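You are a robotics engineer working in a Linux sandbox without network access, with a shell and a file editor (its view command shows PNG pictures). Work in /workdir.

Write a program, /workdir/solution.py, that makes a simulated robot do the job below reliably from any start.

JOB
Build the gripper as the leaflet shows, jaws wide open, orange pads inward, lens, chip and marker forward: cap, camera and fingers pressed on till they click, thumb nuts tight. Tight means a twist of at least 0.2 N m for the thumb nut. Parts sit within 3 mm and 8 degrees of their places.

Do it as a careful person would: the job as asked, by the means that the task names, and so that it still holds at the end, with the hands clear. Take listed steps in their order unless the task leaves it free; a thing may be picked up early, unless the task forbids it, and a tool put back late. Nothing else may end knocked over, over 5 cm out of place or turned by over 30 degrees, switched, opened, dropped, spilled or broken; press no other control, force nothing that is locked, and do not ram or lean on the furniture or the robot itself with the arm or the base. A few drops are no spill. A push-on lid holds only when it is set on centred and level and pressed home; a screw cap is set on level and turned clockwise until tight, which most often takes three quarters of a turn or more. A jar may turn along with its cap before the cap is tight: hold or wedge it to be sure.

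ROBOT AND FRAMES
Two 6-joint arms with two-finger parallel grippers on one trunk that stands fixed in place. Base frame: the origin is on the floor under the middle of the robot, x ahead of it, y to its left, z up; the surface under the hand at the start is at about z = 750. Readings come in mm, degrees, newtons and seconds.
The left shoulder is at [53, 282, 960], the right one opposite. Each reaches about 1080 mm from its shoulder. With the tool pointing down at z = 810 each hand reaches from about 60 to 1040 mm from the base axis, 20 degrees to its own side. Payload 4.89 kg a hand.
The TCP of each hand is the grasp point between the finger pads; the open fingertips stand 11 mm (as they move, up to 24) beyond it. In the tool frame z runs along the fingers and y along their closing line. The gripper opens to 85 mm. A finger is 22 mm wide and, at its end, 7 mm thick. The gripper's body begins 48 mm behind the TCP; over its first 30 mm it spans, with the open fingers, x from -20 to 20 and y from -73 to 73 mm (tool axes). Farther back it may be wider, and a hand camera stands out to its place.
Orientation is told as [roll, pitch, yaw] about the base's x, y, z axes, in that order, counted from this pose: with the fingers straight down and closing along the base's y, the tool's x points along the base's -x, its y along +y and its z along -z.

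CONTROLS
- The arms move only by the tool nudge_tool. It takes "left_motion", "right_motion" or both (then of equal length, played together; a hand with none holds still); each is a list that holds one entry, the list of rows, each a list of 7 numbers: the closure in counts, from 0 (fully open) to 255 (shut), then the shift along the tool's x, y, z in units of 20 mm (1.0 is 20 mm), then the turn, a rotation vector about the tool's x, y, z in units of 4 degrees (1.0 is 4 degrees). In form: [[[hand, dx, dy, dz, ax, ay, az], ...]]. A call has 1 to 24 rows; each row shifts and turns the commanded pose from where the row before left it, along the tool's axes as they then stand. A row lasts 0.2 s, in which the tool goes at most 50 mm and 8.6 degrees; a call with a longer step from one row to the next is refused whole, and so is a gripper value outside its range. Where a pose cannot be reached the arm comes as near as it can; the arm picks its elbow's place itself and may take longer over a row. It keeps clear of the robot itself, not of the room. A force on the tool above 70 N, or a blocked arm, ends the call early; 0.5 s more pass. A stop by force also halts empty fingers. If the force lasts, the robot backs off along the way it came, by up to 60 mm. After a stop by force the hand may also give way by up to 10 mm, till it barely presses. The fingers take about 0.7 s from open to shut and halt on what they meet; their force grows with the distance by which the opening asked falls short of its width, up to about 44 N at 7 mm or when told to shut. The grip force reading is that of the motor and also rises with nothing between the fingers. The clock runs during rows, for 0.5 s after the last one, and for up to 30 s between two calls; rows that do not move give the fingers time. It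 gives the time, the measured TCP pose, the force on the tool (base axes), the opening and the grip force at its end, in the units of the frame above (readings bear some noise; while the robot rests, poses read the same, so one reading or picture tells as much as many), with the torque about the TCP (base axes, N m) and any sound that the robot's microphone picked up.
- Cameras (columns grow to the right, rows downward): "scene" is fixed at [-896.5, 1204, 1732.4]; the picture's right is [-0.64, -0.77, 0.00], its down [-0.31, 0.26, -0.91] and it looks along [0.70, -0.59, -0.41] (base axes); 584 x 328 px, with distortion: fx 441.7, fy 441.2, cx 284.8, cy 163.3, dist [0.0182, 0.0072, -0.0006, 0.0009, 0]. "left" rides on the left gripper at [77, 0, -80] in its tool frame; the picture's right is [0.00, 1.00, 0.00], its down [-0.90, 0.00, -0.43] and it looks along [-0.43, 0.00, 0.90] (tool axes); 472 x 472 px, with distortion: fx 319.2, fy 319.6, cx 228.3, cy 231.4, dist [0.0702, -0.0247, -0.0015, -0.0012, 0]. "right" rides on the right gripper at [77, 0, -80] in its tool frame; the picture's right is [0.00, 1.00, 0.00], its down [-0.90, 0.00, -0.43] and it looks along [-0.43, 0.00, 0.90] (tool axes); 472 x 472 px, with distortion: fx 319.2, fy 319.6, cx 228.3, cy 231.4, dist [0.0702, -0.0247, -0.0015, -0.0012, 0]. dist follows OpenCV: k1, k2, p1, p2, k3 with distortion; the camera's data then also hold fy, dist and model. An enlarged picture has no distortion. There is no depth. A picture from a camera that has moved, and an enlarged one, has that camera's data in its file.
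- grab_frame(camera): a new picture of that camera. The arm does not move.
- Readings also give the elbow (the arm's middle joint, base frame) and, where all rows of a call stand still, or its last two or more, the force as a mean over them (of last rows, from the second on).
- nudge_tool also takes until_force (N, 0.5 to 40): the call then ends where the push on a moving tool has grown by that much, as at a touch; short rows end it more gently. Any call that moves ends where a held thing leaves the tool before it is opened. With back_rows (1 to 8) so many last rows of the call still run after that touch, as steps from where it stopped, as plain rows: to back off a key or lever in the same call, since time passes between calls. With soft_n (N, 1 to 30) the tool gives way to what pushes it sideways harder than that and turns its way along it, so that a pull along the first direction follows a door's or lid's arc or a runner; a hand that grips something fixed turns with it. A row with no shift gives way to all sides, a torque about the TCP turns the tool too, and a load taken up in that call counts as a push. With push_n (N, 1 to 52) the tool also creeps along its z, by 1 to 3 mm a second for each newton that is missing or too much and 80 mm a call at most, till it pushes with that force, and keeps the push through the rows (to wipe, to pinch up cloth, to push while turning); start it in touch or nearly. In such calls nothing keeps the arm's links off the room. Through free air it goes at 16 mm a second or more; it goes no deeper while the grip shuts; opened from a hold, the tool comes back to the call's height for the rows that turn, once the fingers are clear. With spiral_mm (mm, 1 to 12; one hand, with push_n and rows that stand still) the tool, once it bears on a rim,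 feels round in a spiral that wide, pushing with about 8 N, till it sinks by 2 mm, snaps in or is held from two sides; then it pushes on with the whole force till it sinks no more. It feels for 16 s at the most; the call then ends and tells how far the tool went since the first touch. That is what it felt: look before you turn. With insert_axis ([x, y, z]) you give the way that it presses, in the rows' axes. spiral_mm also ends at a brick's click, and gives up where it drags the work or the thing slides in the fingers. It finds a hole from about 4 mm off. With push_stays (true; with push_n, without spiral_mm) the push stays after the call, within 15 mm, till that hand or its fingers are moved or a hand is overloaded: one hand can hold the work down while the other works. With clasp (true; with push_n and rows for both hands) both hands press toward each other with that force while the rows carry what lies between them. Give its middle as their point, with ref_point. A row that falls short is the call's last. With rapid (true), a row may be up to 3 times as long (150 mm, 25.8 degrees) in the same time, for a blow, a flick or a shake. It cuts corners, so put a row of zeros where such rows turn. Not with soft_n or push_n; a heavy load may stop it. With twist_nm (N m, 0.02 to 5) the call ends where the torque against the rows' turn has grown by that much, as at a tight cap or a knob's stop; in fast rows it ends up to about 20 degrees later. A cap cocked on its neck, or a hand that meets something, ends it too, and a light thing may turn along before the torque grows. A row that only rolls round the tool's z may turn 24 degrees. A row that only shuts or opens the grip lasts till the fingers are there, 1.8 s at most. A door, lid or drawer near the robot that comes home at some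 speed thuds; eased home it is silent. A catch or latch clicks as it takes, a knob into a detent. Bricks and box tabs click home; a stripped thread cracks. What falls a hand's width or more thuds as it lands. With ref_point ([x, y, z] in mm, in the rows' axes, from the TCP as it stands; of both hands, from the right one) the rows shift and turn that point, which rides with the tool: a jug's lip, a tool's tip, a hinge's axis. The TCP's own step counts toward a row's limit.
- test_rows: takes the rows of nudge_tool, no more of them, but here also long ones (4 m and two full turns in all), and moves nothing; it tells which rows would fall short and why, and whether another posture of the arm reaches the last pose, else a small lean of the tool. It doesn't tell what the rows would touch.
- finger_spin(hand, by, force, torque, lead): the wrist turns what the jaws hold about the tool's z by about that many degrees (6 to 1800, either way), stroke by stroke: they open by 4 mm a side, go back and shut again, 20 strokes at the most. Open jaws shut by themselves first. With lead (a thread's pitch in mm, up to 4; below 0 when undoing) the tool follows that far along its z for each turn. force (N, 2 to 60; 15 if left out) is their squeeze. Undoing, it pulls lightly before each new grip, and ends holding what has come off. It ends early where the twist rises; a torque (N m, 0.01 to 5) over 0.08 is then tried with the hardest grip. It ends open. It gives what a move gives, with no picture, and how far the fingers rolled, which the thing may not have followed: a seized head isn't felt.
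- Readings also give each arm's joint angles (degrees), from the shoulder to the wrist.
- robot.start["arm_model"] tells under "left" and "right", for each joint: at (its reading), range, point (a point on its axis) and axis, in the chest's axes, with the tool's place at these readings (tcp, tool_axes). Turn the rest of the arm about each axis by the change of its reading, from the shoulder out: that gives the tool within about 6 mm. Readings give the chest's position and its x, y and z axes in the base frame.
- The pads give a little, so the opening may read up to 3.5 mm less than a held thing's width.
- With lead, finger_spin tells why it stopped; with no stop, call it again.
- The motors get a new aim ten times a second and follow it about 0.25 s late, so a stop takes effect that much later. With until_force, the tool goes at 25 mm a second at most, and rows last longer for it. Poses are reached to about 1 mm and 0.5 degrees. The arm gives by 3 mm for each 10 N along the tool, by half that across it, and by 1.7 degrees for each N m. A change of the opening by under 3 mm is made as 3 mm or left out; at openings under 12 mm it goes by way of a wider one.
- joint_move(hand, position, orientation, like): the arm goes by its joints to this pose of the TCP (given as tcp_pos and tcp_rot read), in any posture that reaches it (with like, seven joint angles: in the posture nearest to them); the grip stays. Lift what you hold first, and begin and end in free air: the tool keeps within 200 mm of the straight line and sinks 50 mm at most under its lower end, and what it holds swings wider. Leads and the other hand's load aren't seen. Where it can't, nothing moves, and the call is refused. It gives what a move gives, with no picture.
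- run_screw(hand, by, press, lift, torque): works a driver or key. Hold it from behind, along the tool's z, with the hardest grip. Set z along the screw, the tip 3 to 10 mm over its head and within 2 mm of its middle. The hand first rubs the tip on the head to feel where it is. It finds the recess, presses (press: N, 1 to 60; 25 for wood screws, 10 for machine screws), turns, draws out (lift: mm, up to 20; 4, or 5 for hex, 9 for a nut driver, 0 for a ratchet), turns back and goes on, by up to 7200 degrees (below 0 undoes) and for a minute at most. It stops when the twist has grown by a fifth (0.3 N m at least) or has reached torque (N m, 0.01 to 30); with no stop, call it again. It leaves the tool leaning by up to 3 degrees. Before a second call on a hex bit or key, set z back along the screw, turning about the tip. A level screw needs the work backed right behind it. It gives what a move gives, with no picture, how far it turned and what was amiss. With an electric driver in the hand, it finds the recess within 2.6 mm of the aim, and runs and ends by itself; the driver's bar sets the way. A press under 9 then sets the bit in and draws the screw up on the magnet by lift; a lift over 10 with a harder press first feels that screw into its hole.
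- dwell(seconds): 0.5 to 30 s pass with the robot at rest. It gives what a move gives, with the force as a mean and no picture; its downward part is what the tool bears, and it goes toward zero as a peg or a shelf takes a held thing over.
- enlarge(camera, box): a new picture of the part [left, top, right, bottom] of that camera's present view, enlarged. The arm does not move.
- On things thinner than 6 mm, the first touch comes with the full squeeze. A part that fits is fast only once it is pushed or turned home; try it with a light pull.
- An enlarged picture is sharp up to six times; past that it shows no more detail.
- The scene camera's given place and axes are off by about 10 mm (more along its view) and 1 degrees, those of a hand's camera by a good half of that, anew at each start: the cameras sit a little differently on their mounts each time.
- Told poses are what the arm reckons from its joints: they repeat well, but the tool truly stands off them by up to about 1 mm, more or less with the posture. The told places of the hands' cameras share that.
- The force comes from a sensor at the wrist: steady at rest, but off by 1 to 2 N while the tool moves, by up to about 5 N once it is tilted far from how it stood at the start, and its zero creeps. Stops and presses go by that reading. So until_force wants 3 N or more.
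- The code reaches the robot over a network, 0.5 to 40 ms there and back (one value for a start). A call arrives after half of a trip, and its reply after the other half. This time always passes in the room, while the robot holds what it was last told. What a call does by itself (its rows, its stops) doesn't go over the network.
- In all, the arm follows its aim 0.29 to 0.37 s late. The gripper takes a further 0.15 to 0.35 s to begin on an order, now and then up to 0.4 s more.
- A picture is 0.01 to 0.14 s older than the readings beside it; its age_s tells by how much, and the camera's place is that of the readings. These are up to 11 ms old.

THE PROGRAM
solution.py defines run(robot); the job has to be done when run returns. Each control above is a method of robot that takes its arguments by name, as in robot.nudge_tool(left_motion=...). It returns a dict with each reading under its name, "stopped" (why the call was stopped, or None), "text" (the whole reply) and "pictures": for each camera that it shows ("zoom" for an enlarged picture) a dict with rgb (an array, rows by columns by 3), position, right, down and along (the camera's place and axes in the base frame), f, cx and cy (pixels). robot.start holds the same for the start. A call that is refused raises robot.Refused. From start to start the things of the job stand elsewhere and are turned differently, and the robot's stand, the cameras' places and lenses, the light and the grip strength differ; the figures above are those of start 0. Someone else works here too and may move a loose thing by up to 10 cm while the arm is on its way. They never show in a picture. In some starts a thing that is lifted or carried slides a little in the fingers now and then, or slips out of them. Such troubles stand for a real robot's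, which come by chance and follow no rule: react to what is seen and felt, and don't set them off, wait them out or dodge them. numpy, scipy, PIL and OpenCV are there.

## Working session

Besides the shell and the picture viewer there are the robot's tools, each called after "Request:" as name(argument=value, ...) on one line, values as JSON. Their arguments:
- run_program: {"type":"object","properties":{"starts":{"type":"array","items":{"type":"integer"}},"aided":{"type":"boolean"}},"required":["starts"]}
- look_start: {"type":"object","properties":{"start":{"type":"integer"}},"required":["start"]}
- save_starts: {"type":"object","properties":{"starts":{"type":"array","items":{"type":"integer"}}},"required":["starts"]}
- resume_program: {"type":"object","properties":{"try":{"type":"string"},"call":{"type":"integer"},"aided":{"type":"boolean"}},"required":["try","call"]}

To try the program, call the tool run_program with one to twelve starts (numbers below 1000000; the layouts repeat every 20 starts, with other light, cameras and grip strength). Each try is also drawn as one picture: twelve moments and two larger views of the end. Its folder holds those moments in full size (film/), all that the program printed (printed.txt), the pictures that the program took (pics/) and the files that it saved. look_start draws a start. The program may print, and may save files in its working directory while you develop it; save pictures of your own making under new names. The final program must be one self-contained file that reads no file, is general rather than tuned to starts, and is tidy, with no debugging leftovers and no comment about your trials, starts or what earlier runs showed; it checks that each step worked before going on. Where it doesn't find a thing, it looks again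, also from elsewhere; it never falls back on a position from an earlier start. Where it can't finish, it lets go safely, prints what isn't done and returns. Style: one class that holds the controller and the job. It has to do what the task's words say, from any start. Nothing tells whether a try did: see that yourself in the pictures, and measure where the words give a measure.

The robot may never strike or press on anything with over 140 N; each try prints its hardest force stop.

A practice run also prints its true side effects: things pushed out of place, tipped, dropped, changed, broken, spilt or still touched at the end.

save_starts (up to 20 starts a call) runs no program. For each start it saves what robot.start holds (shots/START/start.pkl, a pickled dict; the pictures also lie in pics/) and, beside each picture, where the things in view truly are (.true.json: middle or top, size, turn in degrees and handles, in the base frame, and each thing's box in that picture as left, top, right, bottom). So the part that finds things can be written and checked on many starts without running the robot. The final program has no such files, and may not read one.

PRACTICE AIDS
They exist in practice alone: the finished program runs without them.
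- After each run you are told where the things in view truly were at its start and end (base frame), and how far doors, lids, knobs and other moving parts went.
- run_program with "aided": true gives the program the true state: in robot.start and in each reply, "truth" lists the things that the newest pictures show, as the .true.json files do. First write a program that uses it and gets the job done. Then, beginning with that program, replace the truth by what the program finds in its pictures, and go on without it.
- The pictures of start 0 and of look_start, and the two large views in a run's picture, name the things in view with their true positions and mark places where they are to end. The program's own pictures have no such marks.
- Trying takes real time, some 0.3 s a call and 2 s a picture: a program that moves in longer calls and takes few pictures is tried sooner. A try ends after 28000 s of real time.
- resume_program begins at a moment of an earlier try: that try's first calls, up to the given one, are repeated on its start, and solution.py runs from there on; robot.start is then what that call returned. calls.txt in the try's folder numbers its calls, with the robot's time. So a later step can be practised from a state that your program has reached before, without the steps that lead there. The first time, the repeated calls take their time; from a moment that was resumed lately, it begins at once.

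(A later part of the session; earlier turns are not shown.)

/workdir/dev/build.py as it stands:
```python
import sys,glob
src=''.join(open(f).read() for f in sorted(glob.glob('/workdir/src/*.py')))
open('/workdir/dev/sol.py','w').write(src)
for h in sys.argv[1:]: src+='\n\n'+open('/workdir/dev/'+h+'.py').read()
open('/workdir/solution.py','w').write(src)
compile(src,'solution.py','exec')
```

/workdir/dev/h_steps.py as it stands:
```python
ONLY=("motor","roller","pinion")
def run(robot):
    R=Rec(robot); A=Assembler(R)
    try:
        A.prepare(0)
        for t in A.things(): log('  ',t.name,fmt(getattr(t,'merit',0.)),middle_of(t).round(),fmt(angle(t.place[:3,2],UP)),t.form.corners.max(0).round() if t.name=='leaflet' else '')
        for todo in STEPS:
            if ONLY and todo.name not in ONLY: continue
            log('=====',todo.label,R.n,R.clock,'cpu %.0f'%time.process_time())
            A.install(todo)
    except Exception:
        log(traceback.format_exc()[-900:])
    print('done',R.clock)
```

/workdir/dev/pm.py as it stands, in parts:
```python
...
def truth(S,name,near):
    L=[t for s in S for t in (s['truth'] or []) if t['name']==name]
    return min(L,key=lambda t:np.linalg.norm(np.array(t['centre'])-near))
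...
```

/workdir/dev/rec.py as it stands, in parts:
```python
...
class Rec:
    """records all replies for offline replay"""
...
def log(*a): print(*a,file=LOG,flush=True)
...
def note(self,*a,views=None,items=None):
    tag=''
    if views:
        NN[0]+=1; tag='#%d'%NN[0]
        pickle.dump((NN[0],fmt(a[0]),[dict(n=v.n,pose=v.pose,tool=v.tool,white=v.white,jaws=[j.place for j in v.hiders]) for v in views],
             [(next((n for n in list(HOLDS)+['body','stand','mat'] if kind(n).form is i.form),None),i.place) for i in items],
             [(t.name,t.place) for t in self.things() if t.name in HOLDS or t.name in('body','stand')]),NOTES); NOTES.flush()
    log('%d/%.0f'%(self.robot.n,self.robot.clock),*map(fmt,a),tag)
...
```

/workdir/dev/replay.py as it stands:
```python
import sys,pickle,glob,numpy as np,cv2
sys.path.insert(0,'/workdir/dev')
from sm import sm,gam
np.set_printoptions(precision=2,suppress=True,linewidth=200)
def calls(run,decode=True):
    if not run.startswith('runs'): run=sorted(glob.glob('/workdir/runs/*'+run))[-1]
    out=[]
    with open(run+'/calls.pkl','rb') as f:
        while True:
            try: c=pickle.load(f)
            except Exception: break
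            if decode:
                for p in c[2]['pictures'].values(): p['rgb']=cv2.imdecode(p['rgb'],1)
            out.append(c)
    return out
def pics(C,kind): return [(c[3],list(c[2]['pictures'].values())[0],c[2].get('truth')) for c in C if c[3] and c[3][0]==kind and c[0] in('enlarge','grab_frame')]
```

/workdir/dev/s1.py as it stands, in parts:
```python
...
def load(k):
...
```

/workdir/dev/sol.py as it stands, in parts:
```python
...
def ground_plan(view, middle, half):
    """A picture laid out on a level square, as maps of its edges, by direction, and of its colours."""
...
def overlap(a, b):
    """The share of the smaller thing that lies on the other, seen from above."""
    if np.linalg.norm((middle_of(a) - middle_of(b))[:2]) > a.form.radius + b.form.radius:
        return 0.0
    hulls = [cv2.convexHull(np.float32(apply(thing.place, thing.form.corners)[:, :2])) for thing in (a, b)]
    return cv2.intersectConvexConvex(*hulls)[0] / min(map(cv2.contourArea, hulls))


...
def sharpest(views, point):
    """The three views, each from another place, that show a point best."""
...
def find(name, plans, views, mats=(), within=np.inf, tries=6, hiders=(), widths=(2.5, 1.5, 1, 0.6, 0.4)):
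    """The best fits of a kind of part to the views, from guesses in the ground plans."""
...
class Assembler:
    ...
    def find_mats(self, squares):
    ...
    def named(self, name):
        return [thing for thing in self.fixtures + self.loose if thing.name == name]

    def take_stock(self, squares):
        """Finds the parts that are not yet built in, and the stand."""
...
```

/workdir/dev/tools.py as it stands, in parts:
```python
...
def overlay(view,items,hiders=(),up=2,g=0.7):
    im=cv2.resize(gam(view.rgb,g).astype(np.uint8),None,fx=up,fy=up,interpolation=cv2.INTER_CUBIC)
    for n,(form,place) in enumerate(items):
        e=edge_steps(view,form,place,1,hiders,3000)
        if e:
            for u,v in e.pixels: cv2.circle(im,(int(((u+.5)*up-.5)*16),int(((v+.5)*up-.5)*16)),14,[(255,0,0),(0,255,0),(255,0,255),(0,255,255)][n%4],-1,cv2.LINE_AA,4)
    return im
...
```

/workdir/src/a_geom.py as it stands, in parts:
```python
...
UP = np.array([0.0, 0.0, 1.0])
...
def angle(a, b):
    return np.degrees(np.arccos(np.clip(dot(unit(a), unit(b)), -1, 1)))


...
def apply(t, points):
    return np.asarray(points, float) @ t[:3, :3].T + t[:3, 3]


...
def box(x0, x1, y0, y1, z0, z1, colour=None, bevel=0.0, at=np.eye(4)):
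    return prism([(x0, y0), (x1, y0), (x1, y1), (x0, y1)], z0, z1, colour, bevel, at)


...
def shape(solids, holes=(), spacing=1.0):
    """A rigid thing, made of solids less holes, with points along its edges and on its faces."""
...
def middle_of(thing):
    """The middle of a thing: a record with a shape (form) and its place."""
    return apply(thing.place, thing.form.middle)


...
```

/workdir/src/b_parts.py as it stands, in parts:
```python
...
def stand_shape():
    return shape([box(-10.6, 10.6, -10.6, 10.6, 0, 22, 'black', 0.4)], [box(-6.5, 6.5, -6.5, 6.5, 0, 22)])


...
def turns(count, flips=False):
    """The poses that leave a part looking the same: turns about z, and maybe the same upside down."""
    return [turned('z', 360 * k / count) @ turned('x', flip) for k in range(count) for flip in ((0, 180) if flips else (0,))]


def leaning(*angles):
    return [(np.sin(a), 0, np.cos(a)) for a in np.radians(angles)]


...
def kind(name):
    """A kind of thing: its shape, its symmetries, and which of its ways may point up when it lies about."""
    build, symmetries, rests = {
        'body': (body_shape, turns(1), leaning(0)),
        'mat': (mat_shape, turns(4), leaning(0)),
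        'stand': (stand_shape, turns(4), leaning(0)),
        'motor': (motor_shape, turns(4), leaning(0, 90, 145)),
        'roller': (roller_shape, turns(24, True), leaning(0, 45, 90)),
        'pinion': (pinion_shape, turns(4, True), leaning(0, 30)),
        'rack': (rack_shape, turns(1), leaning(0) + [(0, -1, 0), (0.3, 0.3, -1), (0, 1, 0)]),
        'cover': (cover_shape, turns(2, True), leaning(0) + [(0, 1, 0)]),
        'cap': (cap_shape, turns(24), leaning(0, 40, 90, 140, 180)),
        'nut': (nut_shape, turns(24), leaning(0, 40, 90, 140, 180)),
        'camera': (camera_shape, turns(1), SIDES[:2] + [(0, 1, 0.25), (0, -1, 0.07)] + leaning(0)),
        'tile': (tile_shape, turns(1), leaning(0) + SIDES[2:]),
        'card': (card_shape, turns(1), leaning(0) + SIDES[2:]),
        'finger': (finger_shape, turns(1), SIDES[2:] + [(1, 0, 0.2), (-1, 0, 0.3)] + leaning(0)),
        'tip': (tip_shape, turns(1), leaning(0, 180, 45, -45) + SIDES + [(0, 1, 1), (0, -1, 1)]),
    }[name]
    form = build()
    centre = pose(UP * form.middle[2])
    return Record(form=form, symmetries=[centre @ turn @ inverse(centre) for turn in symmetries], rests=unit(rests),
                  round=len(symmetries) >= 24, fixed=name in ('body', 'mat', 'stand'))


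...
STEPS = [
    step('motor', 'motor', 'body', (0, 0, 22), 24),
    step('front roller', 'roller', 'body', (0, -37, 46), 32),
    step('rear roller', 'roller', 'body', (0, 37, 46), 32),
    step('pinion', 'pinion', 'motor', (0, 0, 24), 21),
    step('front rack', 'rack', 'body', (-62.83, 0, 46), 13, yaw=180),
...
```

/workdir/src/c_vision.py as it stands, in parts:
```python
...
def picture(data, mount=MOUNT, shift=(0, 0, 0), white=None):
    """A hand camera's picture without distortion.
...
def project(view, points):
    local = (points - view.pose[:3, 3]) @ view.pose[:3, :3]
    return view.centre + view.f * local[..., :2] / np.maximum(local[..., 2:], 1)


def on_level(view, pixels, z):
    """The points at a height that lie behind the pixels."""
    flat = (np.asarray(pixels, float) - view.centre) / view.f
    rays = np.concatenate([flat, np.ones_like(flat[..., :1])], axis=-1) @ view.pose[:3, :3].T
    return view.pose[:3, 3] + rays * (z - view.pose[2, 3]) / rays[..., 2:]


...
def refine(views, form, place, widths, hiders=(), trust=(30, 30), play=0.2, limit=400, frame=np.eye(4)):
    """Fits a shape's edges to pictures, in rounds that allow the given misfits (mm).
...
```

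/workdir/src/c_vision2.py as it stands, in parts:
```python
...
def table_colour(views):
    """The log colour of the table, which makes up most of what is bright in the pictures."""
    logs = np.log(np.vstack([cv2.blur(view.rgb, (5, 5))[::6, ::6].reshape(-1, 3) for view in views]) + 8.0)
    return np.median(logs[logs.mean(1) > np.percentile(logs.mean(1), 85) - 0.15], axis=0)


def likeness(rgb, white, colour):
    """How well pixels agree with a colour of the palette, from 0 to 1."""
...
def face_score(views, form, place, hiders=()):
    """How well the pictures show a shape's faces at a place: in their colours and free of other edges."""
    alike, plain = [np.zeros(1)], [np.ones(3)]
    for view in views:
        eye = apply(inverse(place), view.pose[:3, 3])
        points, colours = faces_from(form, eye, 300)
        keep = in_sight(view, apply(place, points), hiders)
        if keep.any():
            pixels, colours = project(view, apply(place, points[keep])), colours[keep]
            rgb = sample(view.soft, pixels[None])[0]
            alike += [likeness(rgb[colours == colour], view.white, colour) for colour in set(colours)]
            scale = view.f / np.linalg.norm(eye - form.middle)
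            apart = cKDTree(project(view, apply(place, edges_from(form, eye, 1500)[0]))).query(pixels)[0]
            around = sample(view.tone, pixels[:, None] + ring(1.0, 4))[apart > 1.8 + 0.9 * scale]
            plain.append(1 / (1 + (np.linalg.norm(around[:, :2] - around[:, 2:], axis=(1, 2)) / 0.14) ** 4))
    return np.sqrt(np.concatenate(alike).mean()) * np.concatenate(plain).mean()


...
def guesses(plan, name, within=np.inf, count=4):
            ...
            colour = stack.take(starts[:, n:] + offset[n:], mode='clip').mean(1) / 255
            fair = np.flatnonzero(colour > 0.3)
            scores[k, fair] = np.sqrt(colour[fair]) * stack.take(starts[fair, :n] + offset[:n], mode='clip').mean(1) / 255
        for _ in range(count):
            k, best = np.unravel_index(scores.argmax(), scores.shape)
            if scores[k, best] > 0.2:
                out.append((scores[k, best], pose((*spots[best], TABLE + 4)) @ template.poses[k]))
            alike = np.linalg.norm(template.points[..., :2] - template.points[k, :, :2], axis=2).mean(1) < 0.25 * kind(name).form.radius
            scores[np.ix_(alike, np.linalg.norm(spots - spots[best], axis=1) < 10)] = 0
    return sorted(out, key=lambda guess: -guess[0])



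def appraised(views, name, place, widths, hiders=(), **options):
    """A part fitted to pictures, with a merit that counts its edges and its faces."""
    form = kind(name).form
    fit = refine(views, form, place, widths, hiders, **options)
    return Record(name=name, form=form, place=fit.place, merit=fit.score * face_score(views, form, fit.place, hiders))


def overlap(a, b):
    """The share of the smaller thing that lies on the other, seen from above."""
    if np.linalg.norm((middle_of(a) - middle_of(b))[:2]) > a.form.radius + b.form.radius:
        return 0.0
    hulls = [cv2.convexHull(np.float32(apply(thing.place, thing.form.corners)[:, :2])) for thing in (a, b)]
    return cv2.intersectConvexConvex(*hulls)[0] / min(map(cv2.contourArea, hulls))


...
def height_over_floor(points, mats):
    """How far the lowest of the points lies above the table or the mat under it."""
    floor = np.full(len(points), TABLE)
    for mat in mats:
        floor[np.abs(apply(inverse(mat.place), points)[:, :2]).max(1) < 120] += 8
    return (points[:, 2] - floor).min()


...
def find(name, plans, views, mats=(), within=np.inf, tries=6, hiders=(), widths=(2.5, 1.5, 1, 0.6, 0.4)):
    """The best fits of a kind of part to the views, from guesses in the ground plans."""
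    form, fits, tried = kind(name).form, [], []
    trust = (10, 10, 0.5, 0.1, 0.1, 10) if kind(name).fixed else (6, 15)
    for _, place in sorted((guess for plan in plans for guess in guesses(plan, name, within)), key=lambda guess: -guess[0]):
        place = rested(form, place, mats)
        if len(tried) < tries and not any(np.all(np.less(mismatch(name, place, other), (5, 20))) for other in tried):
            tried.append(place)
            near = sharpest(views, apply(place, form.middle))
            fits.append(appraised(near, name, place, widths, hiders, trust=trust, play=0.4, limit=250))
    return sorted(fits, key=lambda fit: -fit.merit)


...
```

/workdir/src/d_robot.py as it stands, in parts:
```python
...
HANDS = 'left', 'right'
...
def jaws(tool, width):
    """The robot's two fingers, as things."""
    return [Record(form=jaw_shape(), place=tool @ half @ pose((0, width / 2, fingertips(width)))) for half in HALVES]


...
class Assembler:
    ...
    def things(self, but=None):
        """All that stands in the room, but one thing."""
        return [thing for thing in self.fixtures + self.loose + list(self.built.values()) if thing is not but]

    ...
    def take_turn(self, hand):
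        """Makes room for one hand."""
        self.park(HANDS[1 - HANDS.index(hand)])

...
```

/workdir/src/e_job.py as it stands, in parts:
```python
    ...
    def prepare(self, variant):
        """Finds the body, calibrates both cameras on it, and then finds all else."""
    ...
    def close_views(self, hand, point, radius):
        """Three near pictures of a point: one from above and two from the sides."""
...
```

View /workdir/pics/a.png

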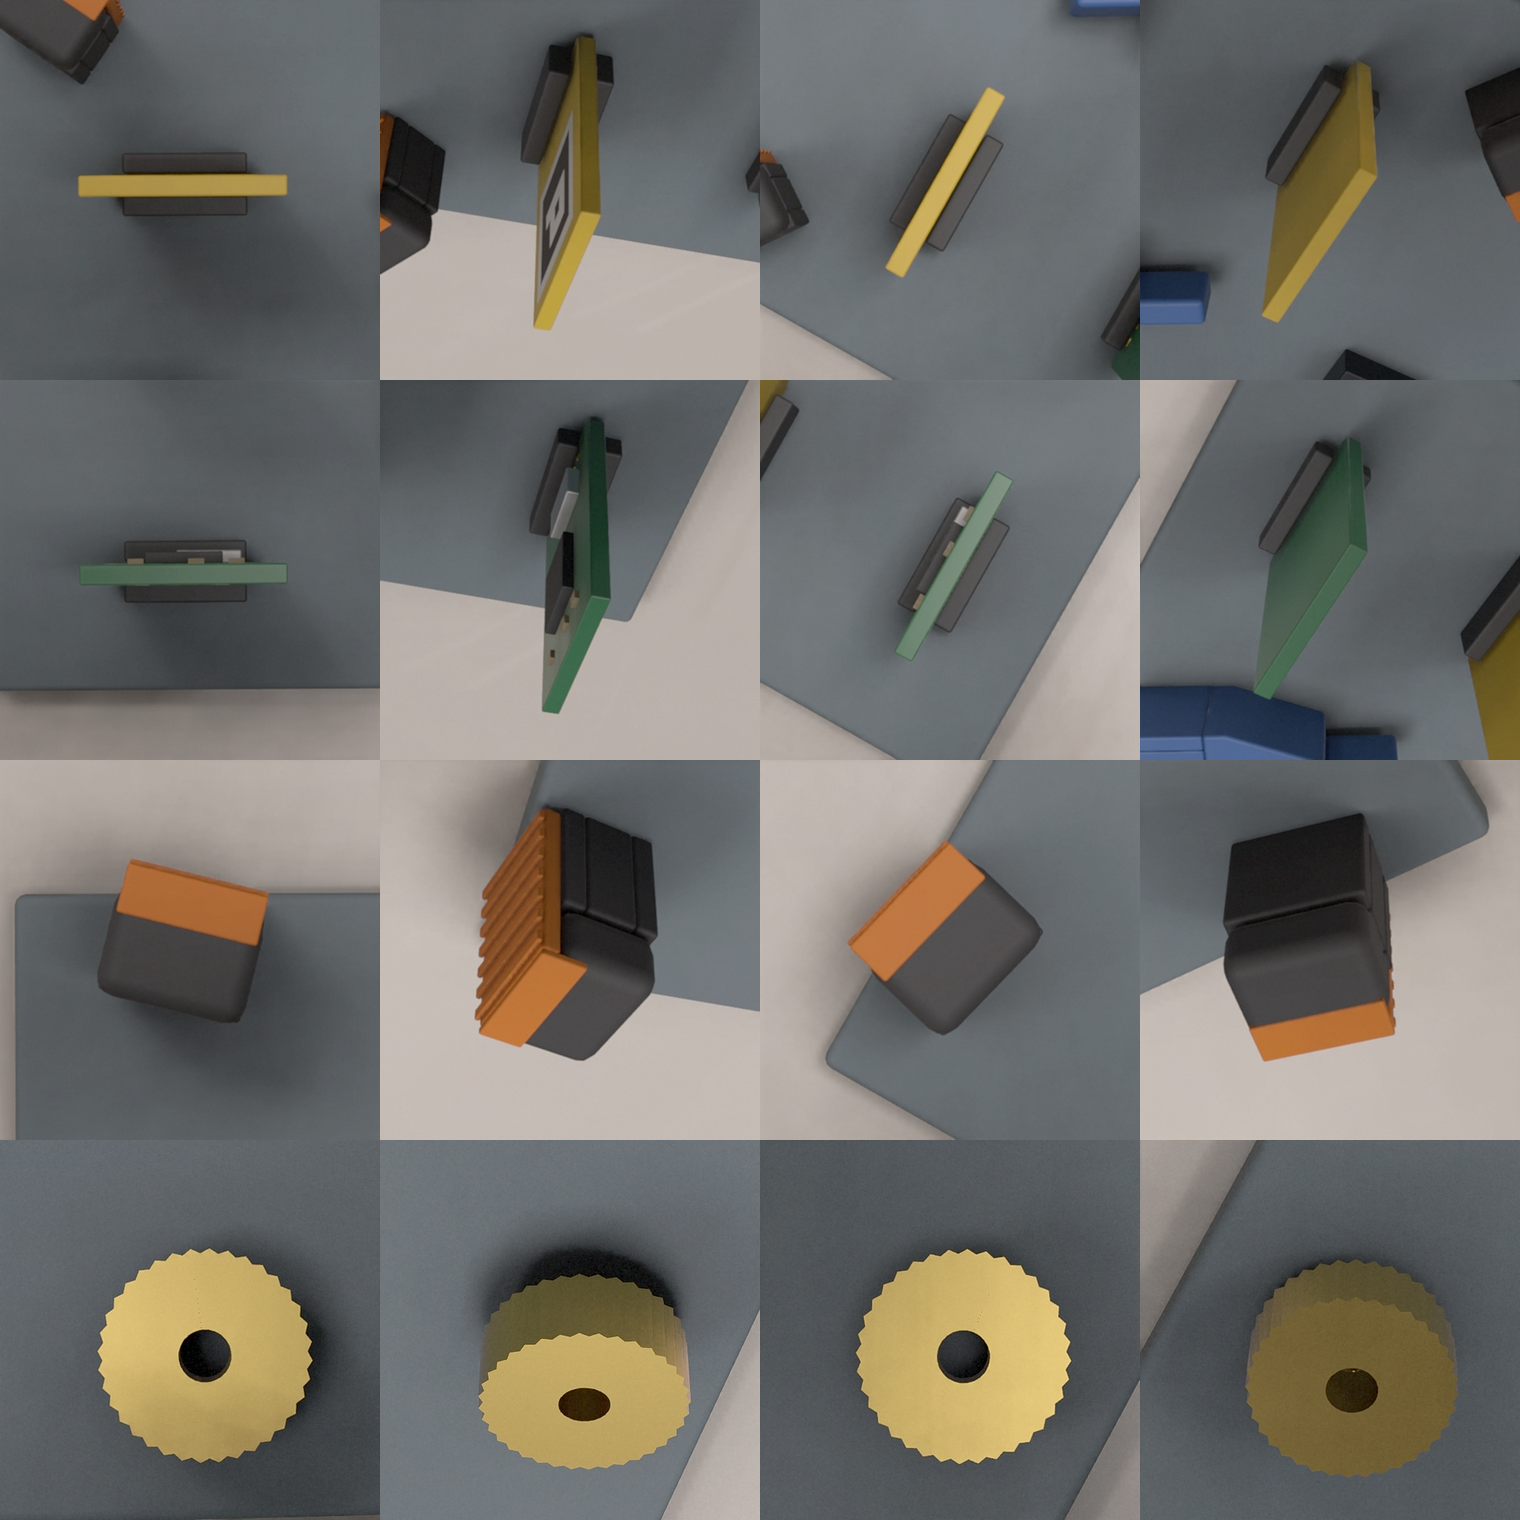

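```bash
cd /workdir && cat > dev/s3.py <<'E'
from tools import *
import time
cal=pickle.load(open('dev/cal.pkl','rb')); TR=pickle.load(open('dev/truth.pkl','rb'))
def squares(k):
    C=calls(f'start{k}' if k not in (100,101,107) else {100:'010_start100',101:'011_start101',107:'011_start107'}[k]); S=[]
    for (t,p,_),(_,q,_) in zip(pics(C,'wide'),pics(C,'cell')):
        h='left' if t[2]>=0 else 'right'; sh=np.r_[0,0,750-cal[k,h][1][2,3]]; w,s=picture(p,cal[k,h][0],sh),picture(q,cal[k,h][0],sh)
        for v in w,s: v.hand=h; v.hiders=jaws(v.tool,85)
        S.append(Record(place=np.array(t[1:]),wide=w,sharp=s))
    for h in HANDS:
        wh=table_colour([s.sharp for s in S if s.sharp.hand==h])
        for s in S:
            if s.sharp.hand==h: s.sharp.white=s.wide.white=wh
    A=Assembler.__new__(Assembler); A.fixtures=[]; A.loose=[]; A.built={'body':Record(name='body',form=kind('body').form,place=cal[k,'left'][1])}; A.note=lambda *a,**k:None
    A.find_mats(S); return A,S
if __name__=='__main__':
  for k in map(int,sys.argv[1:]):
    t0=time.time(); A,S=squares(k); A.take_stock(S); s=''; COUNT=Counter(t.name for t in STEPS); COUNT['stand']=1
    for n in COUNT:
        G=A.named(n); s+=' %s'%n[:4]
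        for g in G:
            tr=[o for o in TR[k] if o['kind']==n]; d=[np.linalg.norm(middle_of(g)-o['centre']) for o in tr]; e=''
            if d and (min(d)<15 or len(tr)==COUNT[n]):
                o=tr[np.argmin(d)]; t=angle(g.place[:3,2],UP)
                if n in('roller','pinion','cover'): t=min(t,180-t)
                if min(d)>5 or abs(t-o['tilt'])>15: e='[d%.0f t%.0f/%d]'%(min(d),t,o['tilt'])
            s+=' %.0f%s'%(100*g.merit,e)
        if len(G)<COUNT[n]: s+=' MISS'
    print(k,'%.0fs'%(time.time()-t0),s,flush=True)
    pickle.dump([(g.name,g.place,g.merit) for g in A.fixtures+A.loose],open(f'/tmp/got{k}.pkl','wb'))
E
cat > dev/par.sh <<'E'
export OMP_NUM_THREADS=1 OPENBLAS_NUM_THREADS=1; (python3 dev/$1.py $(seq 100 109) > /tmp/a.txt 2>&1 & python3 dev/$1.py $(seq 110 119) > /tmp/b.txt 2>&1; wait); cat /tmp/a.txt /tmp/b.txt
E
python3 - <<'E'
p='src/b_parts.py'; s=open(p).read()
s=s.replace('''    return shape([box(-10.6, 10.6, -10.6, 10.6, 0, 22, 'black', 0.4)], [box(-6.5, 6.5, -6.5, 6.5, 0, 22)])''','''    return shape([box(-10.6, 10.6, -10.6, 10.6, 0, 22, 'black', 0.4)], [box(-6.5, 6.5, -6.5, 6.5, 0, 22)])''')
open(p,'w').write(s)
p='src/c_vision2.py'; s=open(p).read()
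s=s.replace("return np.sqrt(np.concatenate(alike).mean()) * np.concatenate(plain).mean()","return np.sqrt(np.concatenate(alike).mean() * np.concatenate(plain).mean())")
s=s.replace('''            fits.append(appraised(near, name, place, widths, hiders, trust=trust, play=0.4, limit=250))
''','''            fits.append(appraised(near, name, place, widths, hiders, mats, trust=trust, play=0.4, limit=250))
''')
a=s.index('def appraised'); b=s.index('def overlap')
s=s[:a]+'''def appraised(views, name, place, widths, hiders=(), mats=None, **options):
    """A part fitted to pictures, with a merit that counts its edges and faces and, given the mats, how it rests."""
    form = kind(name).form
    fit = refine(views, form, place, widths, hiders, **options)
    merit = fit.score * face_score(views, form, fit.place, hiders)
    if mats is not None:
        merit /= 1 + (height_over_floor(apply(fit.place, form.edges.point), mats) / 8) ** 2
        merit *= 1 - 0.15 * (np.argmin(angle(kind(name).rests, fit.place[2, :3])) >= kind(name).usual)
    return Record(name=name, form=form, place=fit.place, merit=merit)


'''+s[b:]
open(p,'w').write(s)
p='src/b_parts.py'; s=open(p).read()
s=s.replace("round=len(symmetries) >= 24,","usual=4 if name in ('camera', 'finger') else 1, round=len(symmetries) >= 24,")
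open(p,'w').write(s)
E
python3 dev/build.py; sh dev/par.sh s3
```

```text
100 11s  moto 47 roll 60 49 pini 48 rack 63 56 cove 80 69 cap 71 nut 61 MISS tile MISS card 33 came 55 fing 56 55 tip 49 34 stan 26
101 10s  moto 41 roll 52 52 pini 45 rack 55 50 cove 66 66 cap 63 nut 55 51 tile 48 card 42 came 42 fing 63 54 tip 60 56 stan MISS
102 10s  moto 51 roll 53 MISS pini 59 rack 60 54 cove 74 64 cap 78 nut 71 57 tile 26[d10 t6/0] card 26 came 56 fing 63 61 tip 61 37 stan 34
103 10s  moto 49 roll 58 44 pini 39 rack 52 47 cove 72 70 cap 45 nut 59 MISS tile 37 card 50 came 55 fing 73 65 tip 62 62 stan 43
104 10s  moto 48 roll 62 61 pini 52 rack 62 59 cove 73 65 cap 86 nut 71 61 tile MISS card 27 came 46 fing 61 54 tip 45 43 stan 21
105 10s  moto 48 roll 48 43 pini 44 rack 48 44 cove 72 61 cap 61 nut 55 51 tile 53 card 38 came 63 fing 64 64 tip 60 59 stan 24
106 13s  moto 43 roll 65 51 pini 58 rack 59 58 cove 64 63 cap 77 nut 68 66 tile 29 card 58 came 54 fing 58 56 tip 58 51 stan 21
107 18s  moto 47 roll 50 38 pini 32 rack 58 42 cove 78 62 cap 34 nut 58 54 tile 21 card 36 came 57 fing 62 58 tip 59 58 stan MISS
108 19s  moto 47 roll 36 MISS pini 51 rack 59 52 cove 58 58 cap 69 nut 65 47 tile 23[d11 t6/0] card 31 came 48 fing 65 56 tip 45 36 stan 23
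109 22s  moto 46 roll 54 42 pini 51 rack 61 56 cove 72 68 cap 73 nut 60 MISS tile MISS card 28 came 53 fing 59 55 tip 57 55 stan 22
110 10s  moto 49 roll 59 52 pini 58 rack 60 34[d7 t5/0] cove 53 49 cap 86 nut 56 56 tile MISS card 28 came 35 fing 60 55 tip 51 50 stan 24
111 10s  moto 45 roll 60 54 pini 44 rack 54 52 cove 74 72 cap 80 nut 59 49 tile 45 card 31 came 59 fing 64 60 tip 57 45 stan MISS
112 11s  moto 45 roll 60 59 pini 46 rack 60 50 cove 51 51 cap 68 nut 67 62 tile MISS card 22 came 43 fing 54 53 tip 55 35 stan 21
113 10s  moto 46 roll 46 34 pini 46 rack 52 50 cove 67 51 cap 68 nut 62 MISS tile 45 card 29 came 40 fing 56 30[d6 t86/87] tip 52 49 stan 22
114 9s  moto 44 roll 46 44 pini 53 rack 62 59 cove 57 56 cap 46 nut 70 60 tile 32 card 49 came 42 fing 59 54 tip 49 47 stan 29
115 10s  moto 48 roll 57 44 pini 50 rack 55 54 cove 67 64 cap 43 nut 66 45 tile 55 card 36 came 53 fing 61 55 tip 52 48 stan MISS
116 14s  moto 49 roll 48 MISS pini 39 rack 53 47 cove 72 58 cap 39 nut 49 MISS tile MISS card 37 came 42 fing 52 49 tip 52 36 stan 26
117 17s  moto 33 roll 59 38 pini 53 rack 56 54 cove 74 61 cap 77 nut 61 47 tile 28 card 41 came 49 fing 66 60 tip 47 46 stan MISS
118 19s  moto 44 roll 50 21[d252 t52/90] pini 40 rack 54 46 cove 73 70 cap 65 nut 55 50 tile 37 card 48 came 61 fing 66 54 tip 56 53 stan 21
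119 20s  moto 39 roll 53 30[d2 t17/0] pini 43 rack 50 24[d7 t7/0] cove 79 75 cap 39 nut 55 54 tile MISS card 27 came 26 fing 58 45[d3 t92/109] tip 62 47 stan 29
```

```bash
cd /workdir && cat > dev/v4.py <<'E'
from s3 import *
ims=[];L=[]
for k,n in [(100,'nut'),(103,'nut'),(109,'nut'),(113,'nut'),(116,'nut'),(102,'roller'),(108,'roller'),(116,'roller'),(118,'roller'),(100,'stand'),(101,'stand'),(100,'tile'),(104,'tile'),(119,'rack'),(119,'camera'),(113,'finger'),(110,'rack'),(107,'cap')]:
    A,S=squares(k); views=[v for s in S for v in (s.wide,s.sharp)]; plans=[ground_plan(s.sharp,(*s.place,765),175) for s in S]
    got=[Record(name=a,form=kind(a).form,place=b,merit=c) for a,b,c in pickle.load(open(f'/tmp/got{k}.pkl','rb')) if a not in('mat','stand') and c>.36]
    F=[f for f in find(n,plans,views,A.named('mat'),tries=16) if all(overlap(f,g)<.4 for g in got)]
    if n=='roller':
        tr=[o for o in TR[k] if o['kind']==n and o['tilt']>5][0]; F.sort(key=lambda f:np.linalg.norm(middle_of(f)-tr['centre'])); 
    if not F: print(k,n,'none'); continue
    f=F[0]; c=middle_of(f); V=sharpest(views,c); v=V[0]; sc=refine(V,f.form,f.place,(.3,),trust=(.3,.3)).score
    if n=='roller' and np.linalg.norm(c-tr['centre'])>10: c=np.array(tr['centre']); v=sharpest(views,c)[0]
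    im=overlay(v,[(f.form,f.place)],up=4); u=(project(v,c)*4).astype(int); r=int(f.form.radius*6+50)
    ims.append(np.pad(im,((r,r),(r,r),(0,0)))[u[1]:u[1]+2*r,u[0]:u[0]+2*r]); L.append('%d %s m%.2f e%.2f f%.2f h%.1f t%.0f'%(k,n,f.merit,sc,face_score(V,f.form,f.place),height_over_floor(apply(f.place,f.form.edges.point),A.named('mat')),angle(f.place[:3,2],UP)))
sm(ims,'pics/a.png',6,270,L)
E
python3 dev/v4.py
```

```text
113 nut none
```

View /workdir/pics/a.png

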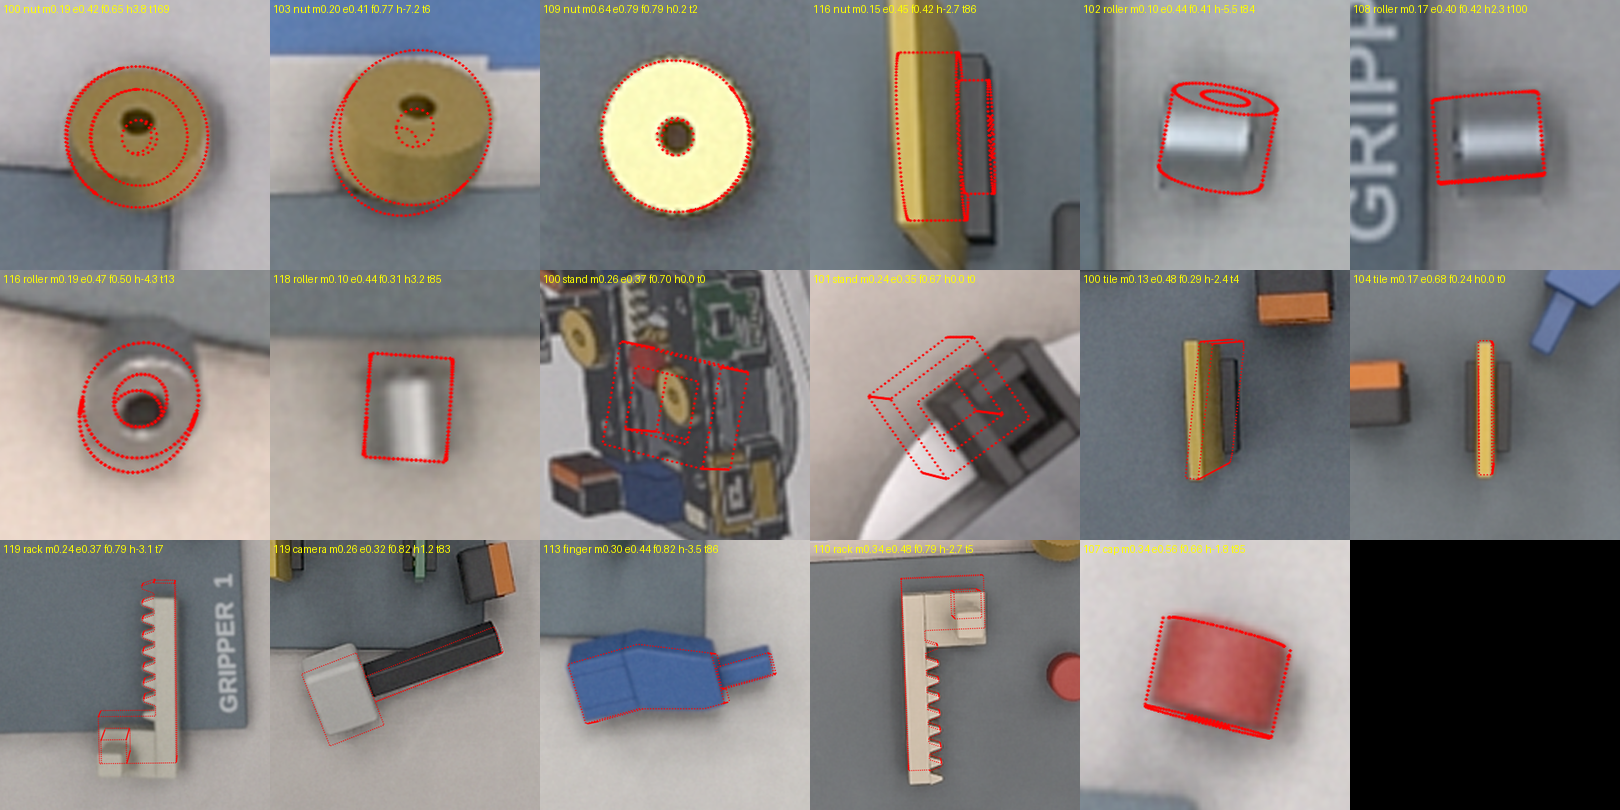

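```bash
cd /workdir
python3 - <<'E'
p='src/b_parts.py'; s=open(p).read()
s=s.replace("fixed=name in ('body', 'mat', 'stand')","fixed=name in ('body', 'mat')")
s=s.replace("turns(24), leaning(0, 40, 90, 140, 180))","turns(24), leaning(0, 25, 45, 90, 140, 180))")
s=s.replace("leaning(0, 45, 90))","leaning(0, 40, 90))")
open(p,'w').write(s)
p='src/c_vision2.py'; s=open(p).read()
s=s.replace("np.linalg.norm(spots - spots[best], axis=1) < 10)","np.linalg.norm(spots - spots[best], axis=1) < 6)")
open(p,'w').write(s)
E
cat > dev/h_data.py <<'E'
NAMES={'gear motor':'motor','pinion gear':'pinion','gear rack':'rack','guide roller':'roller','cover strip':'cover','rubber fingertip':'tip','marker tile':'tile','driver card':'card','shaft cap':'cap','thumb nut':'nut','gripper body':'body','gripper finger':'finger','wrist camera':'camera'}
def run(robot):
    R=Rec(robot); A=Assembler(R); keep={}
    ts=A.take_stock
    def stock(sq): keep['sq']=sq; ts(sq)
    A.take_stock=stock
    A.prepare(0)
    pts=[(t.name,middle_of(t)) for t in A.loose+A.named('stand')]
    seen=[o for c in pickle_all('calls.pkl') for o in c[2].get('truth') or []]
    for o in seen:
        n=NAMES[o['name']]
        if n!='body' and all(np.linalg.norm((p-o['centre'])[:2])>12 for _,p in pts): pts.append((n,np.array(o['centre'])))
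    for s in keep['sq']:
        m=np.uint8(likeness(s.sharp.soft,s.sharp.white,'gold')>.4); n,lab,st,ce=cv2.connectedComponentsWithStats(m)
        for i in range(1,n):
            p=on_level(s.sharp,ce[i],768)
            if st[i,4]>300 and p[0]<800 and all(np.linalg.norm((q-p)[:2])>25 for _,q in pts): pts.append(('nut',p))
    out=[]
    for hand in HANDS:
        A.take_turn(hand)
        for n,p in sorted(pts,key=lambda t:t[1][1]):
            if (p[1]>0)==(hand=='left'):
                try: V=A.close_views(hand,p,max(50,kind(n).form.radius+25))
                except RuntimeError as e: log(n,p,e); continue
                out.append((n,p,[dict(n=v.n,pose=v.pose,tool=v.tool,white=v.white) for v in V]))
    pickle.dump((out,[(t.name,t.place) for t in A.things() if t.name!='leaflet']),open('close.pkl','wb'))
def pickle_all(f):
    out=[]
    with open(f,'rb') as h:
        while True:
            try: out.append(pickle.load(h))
            except Exception: return out
E
python3 dev/build.py rec h_data
```

```text
(no output)
```

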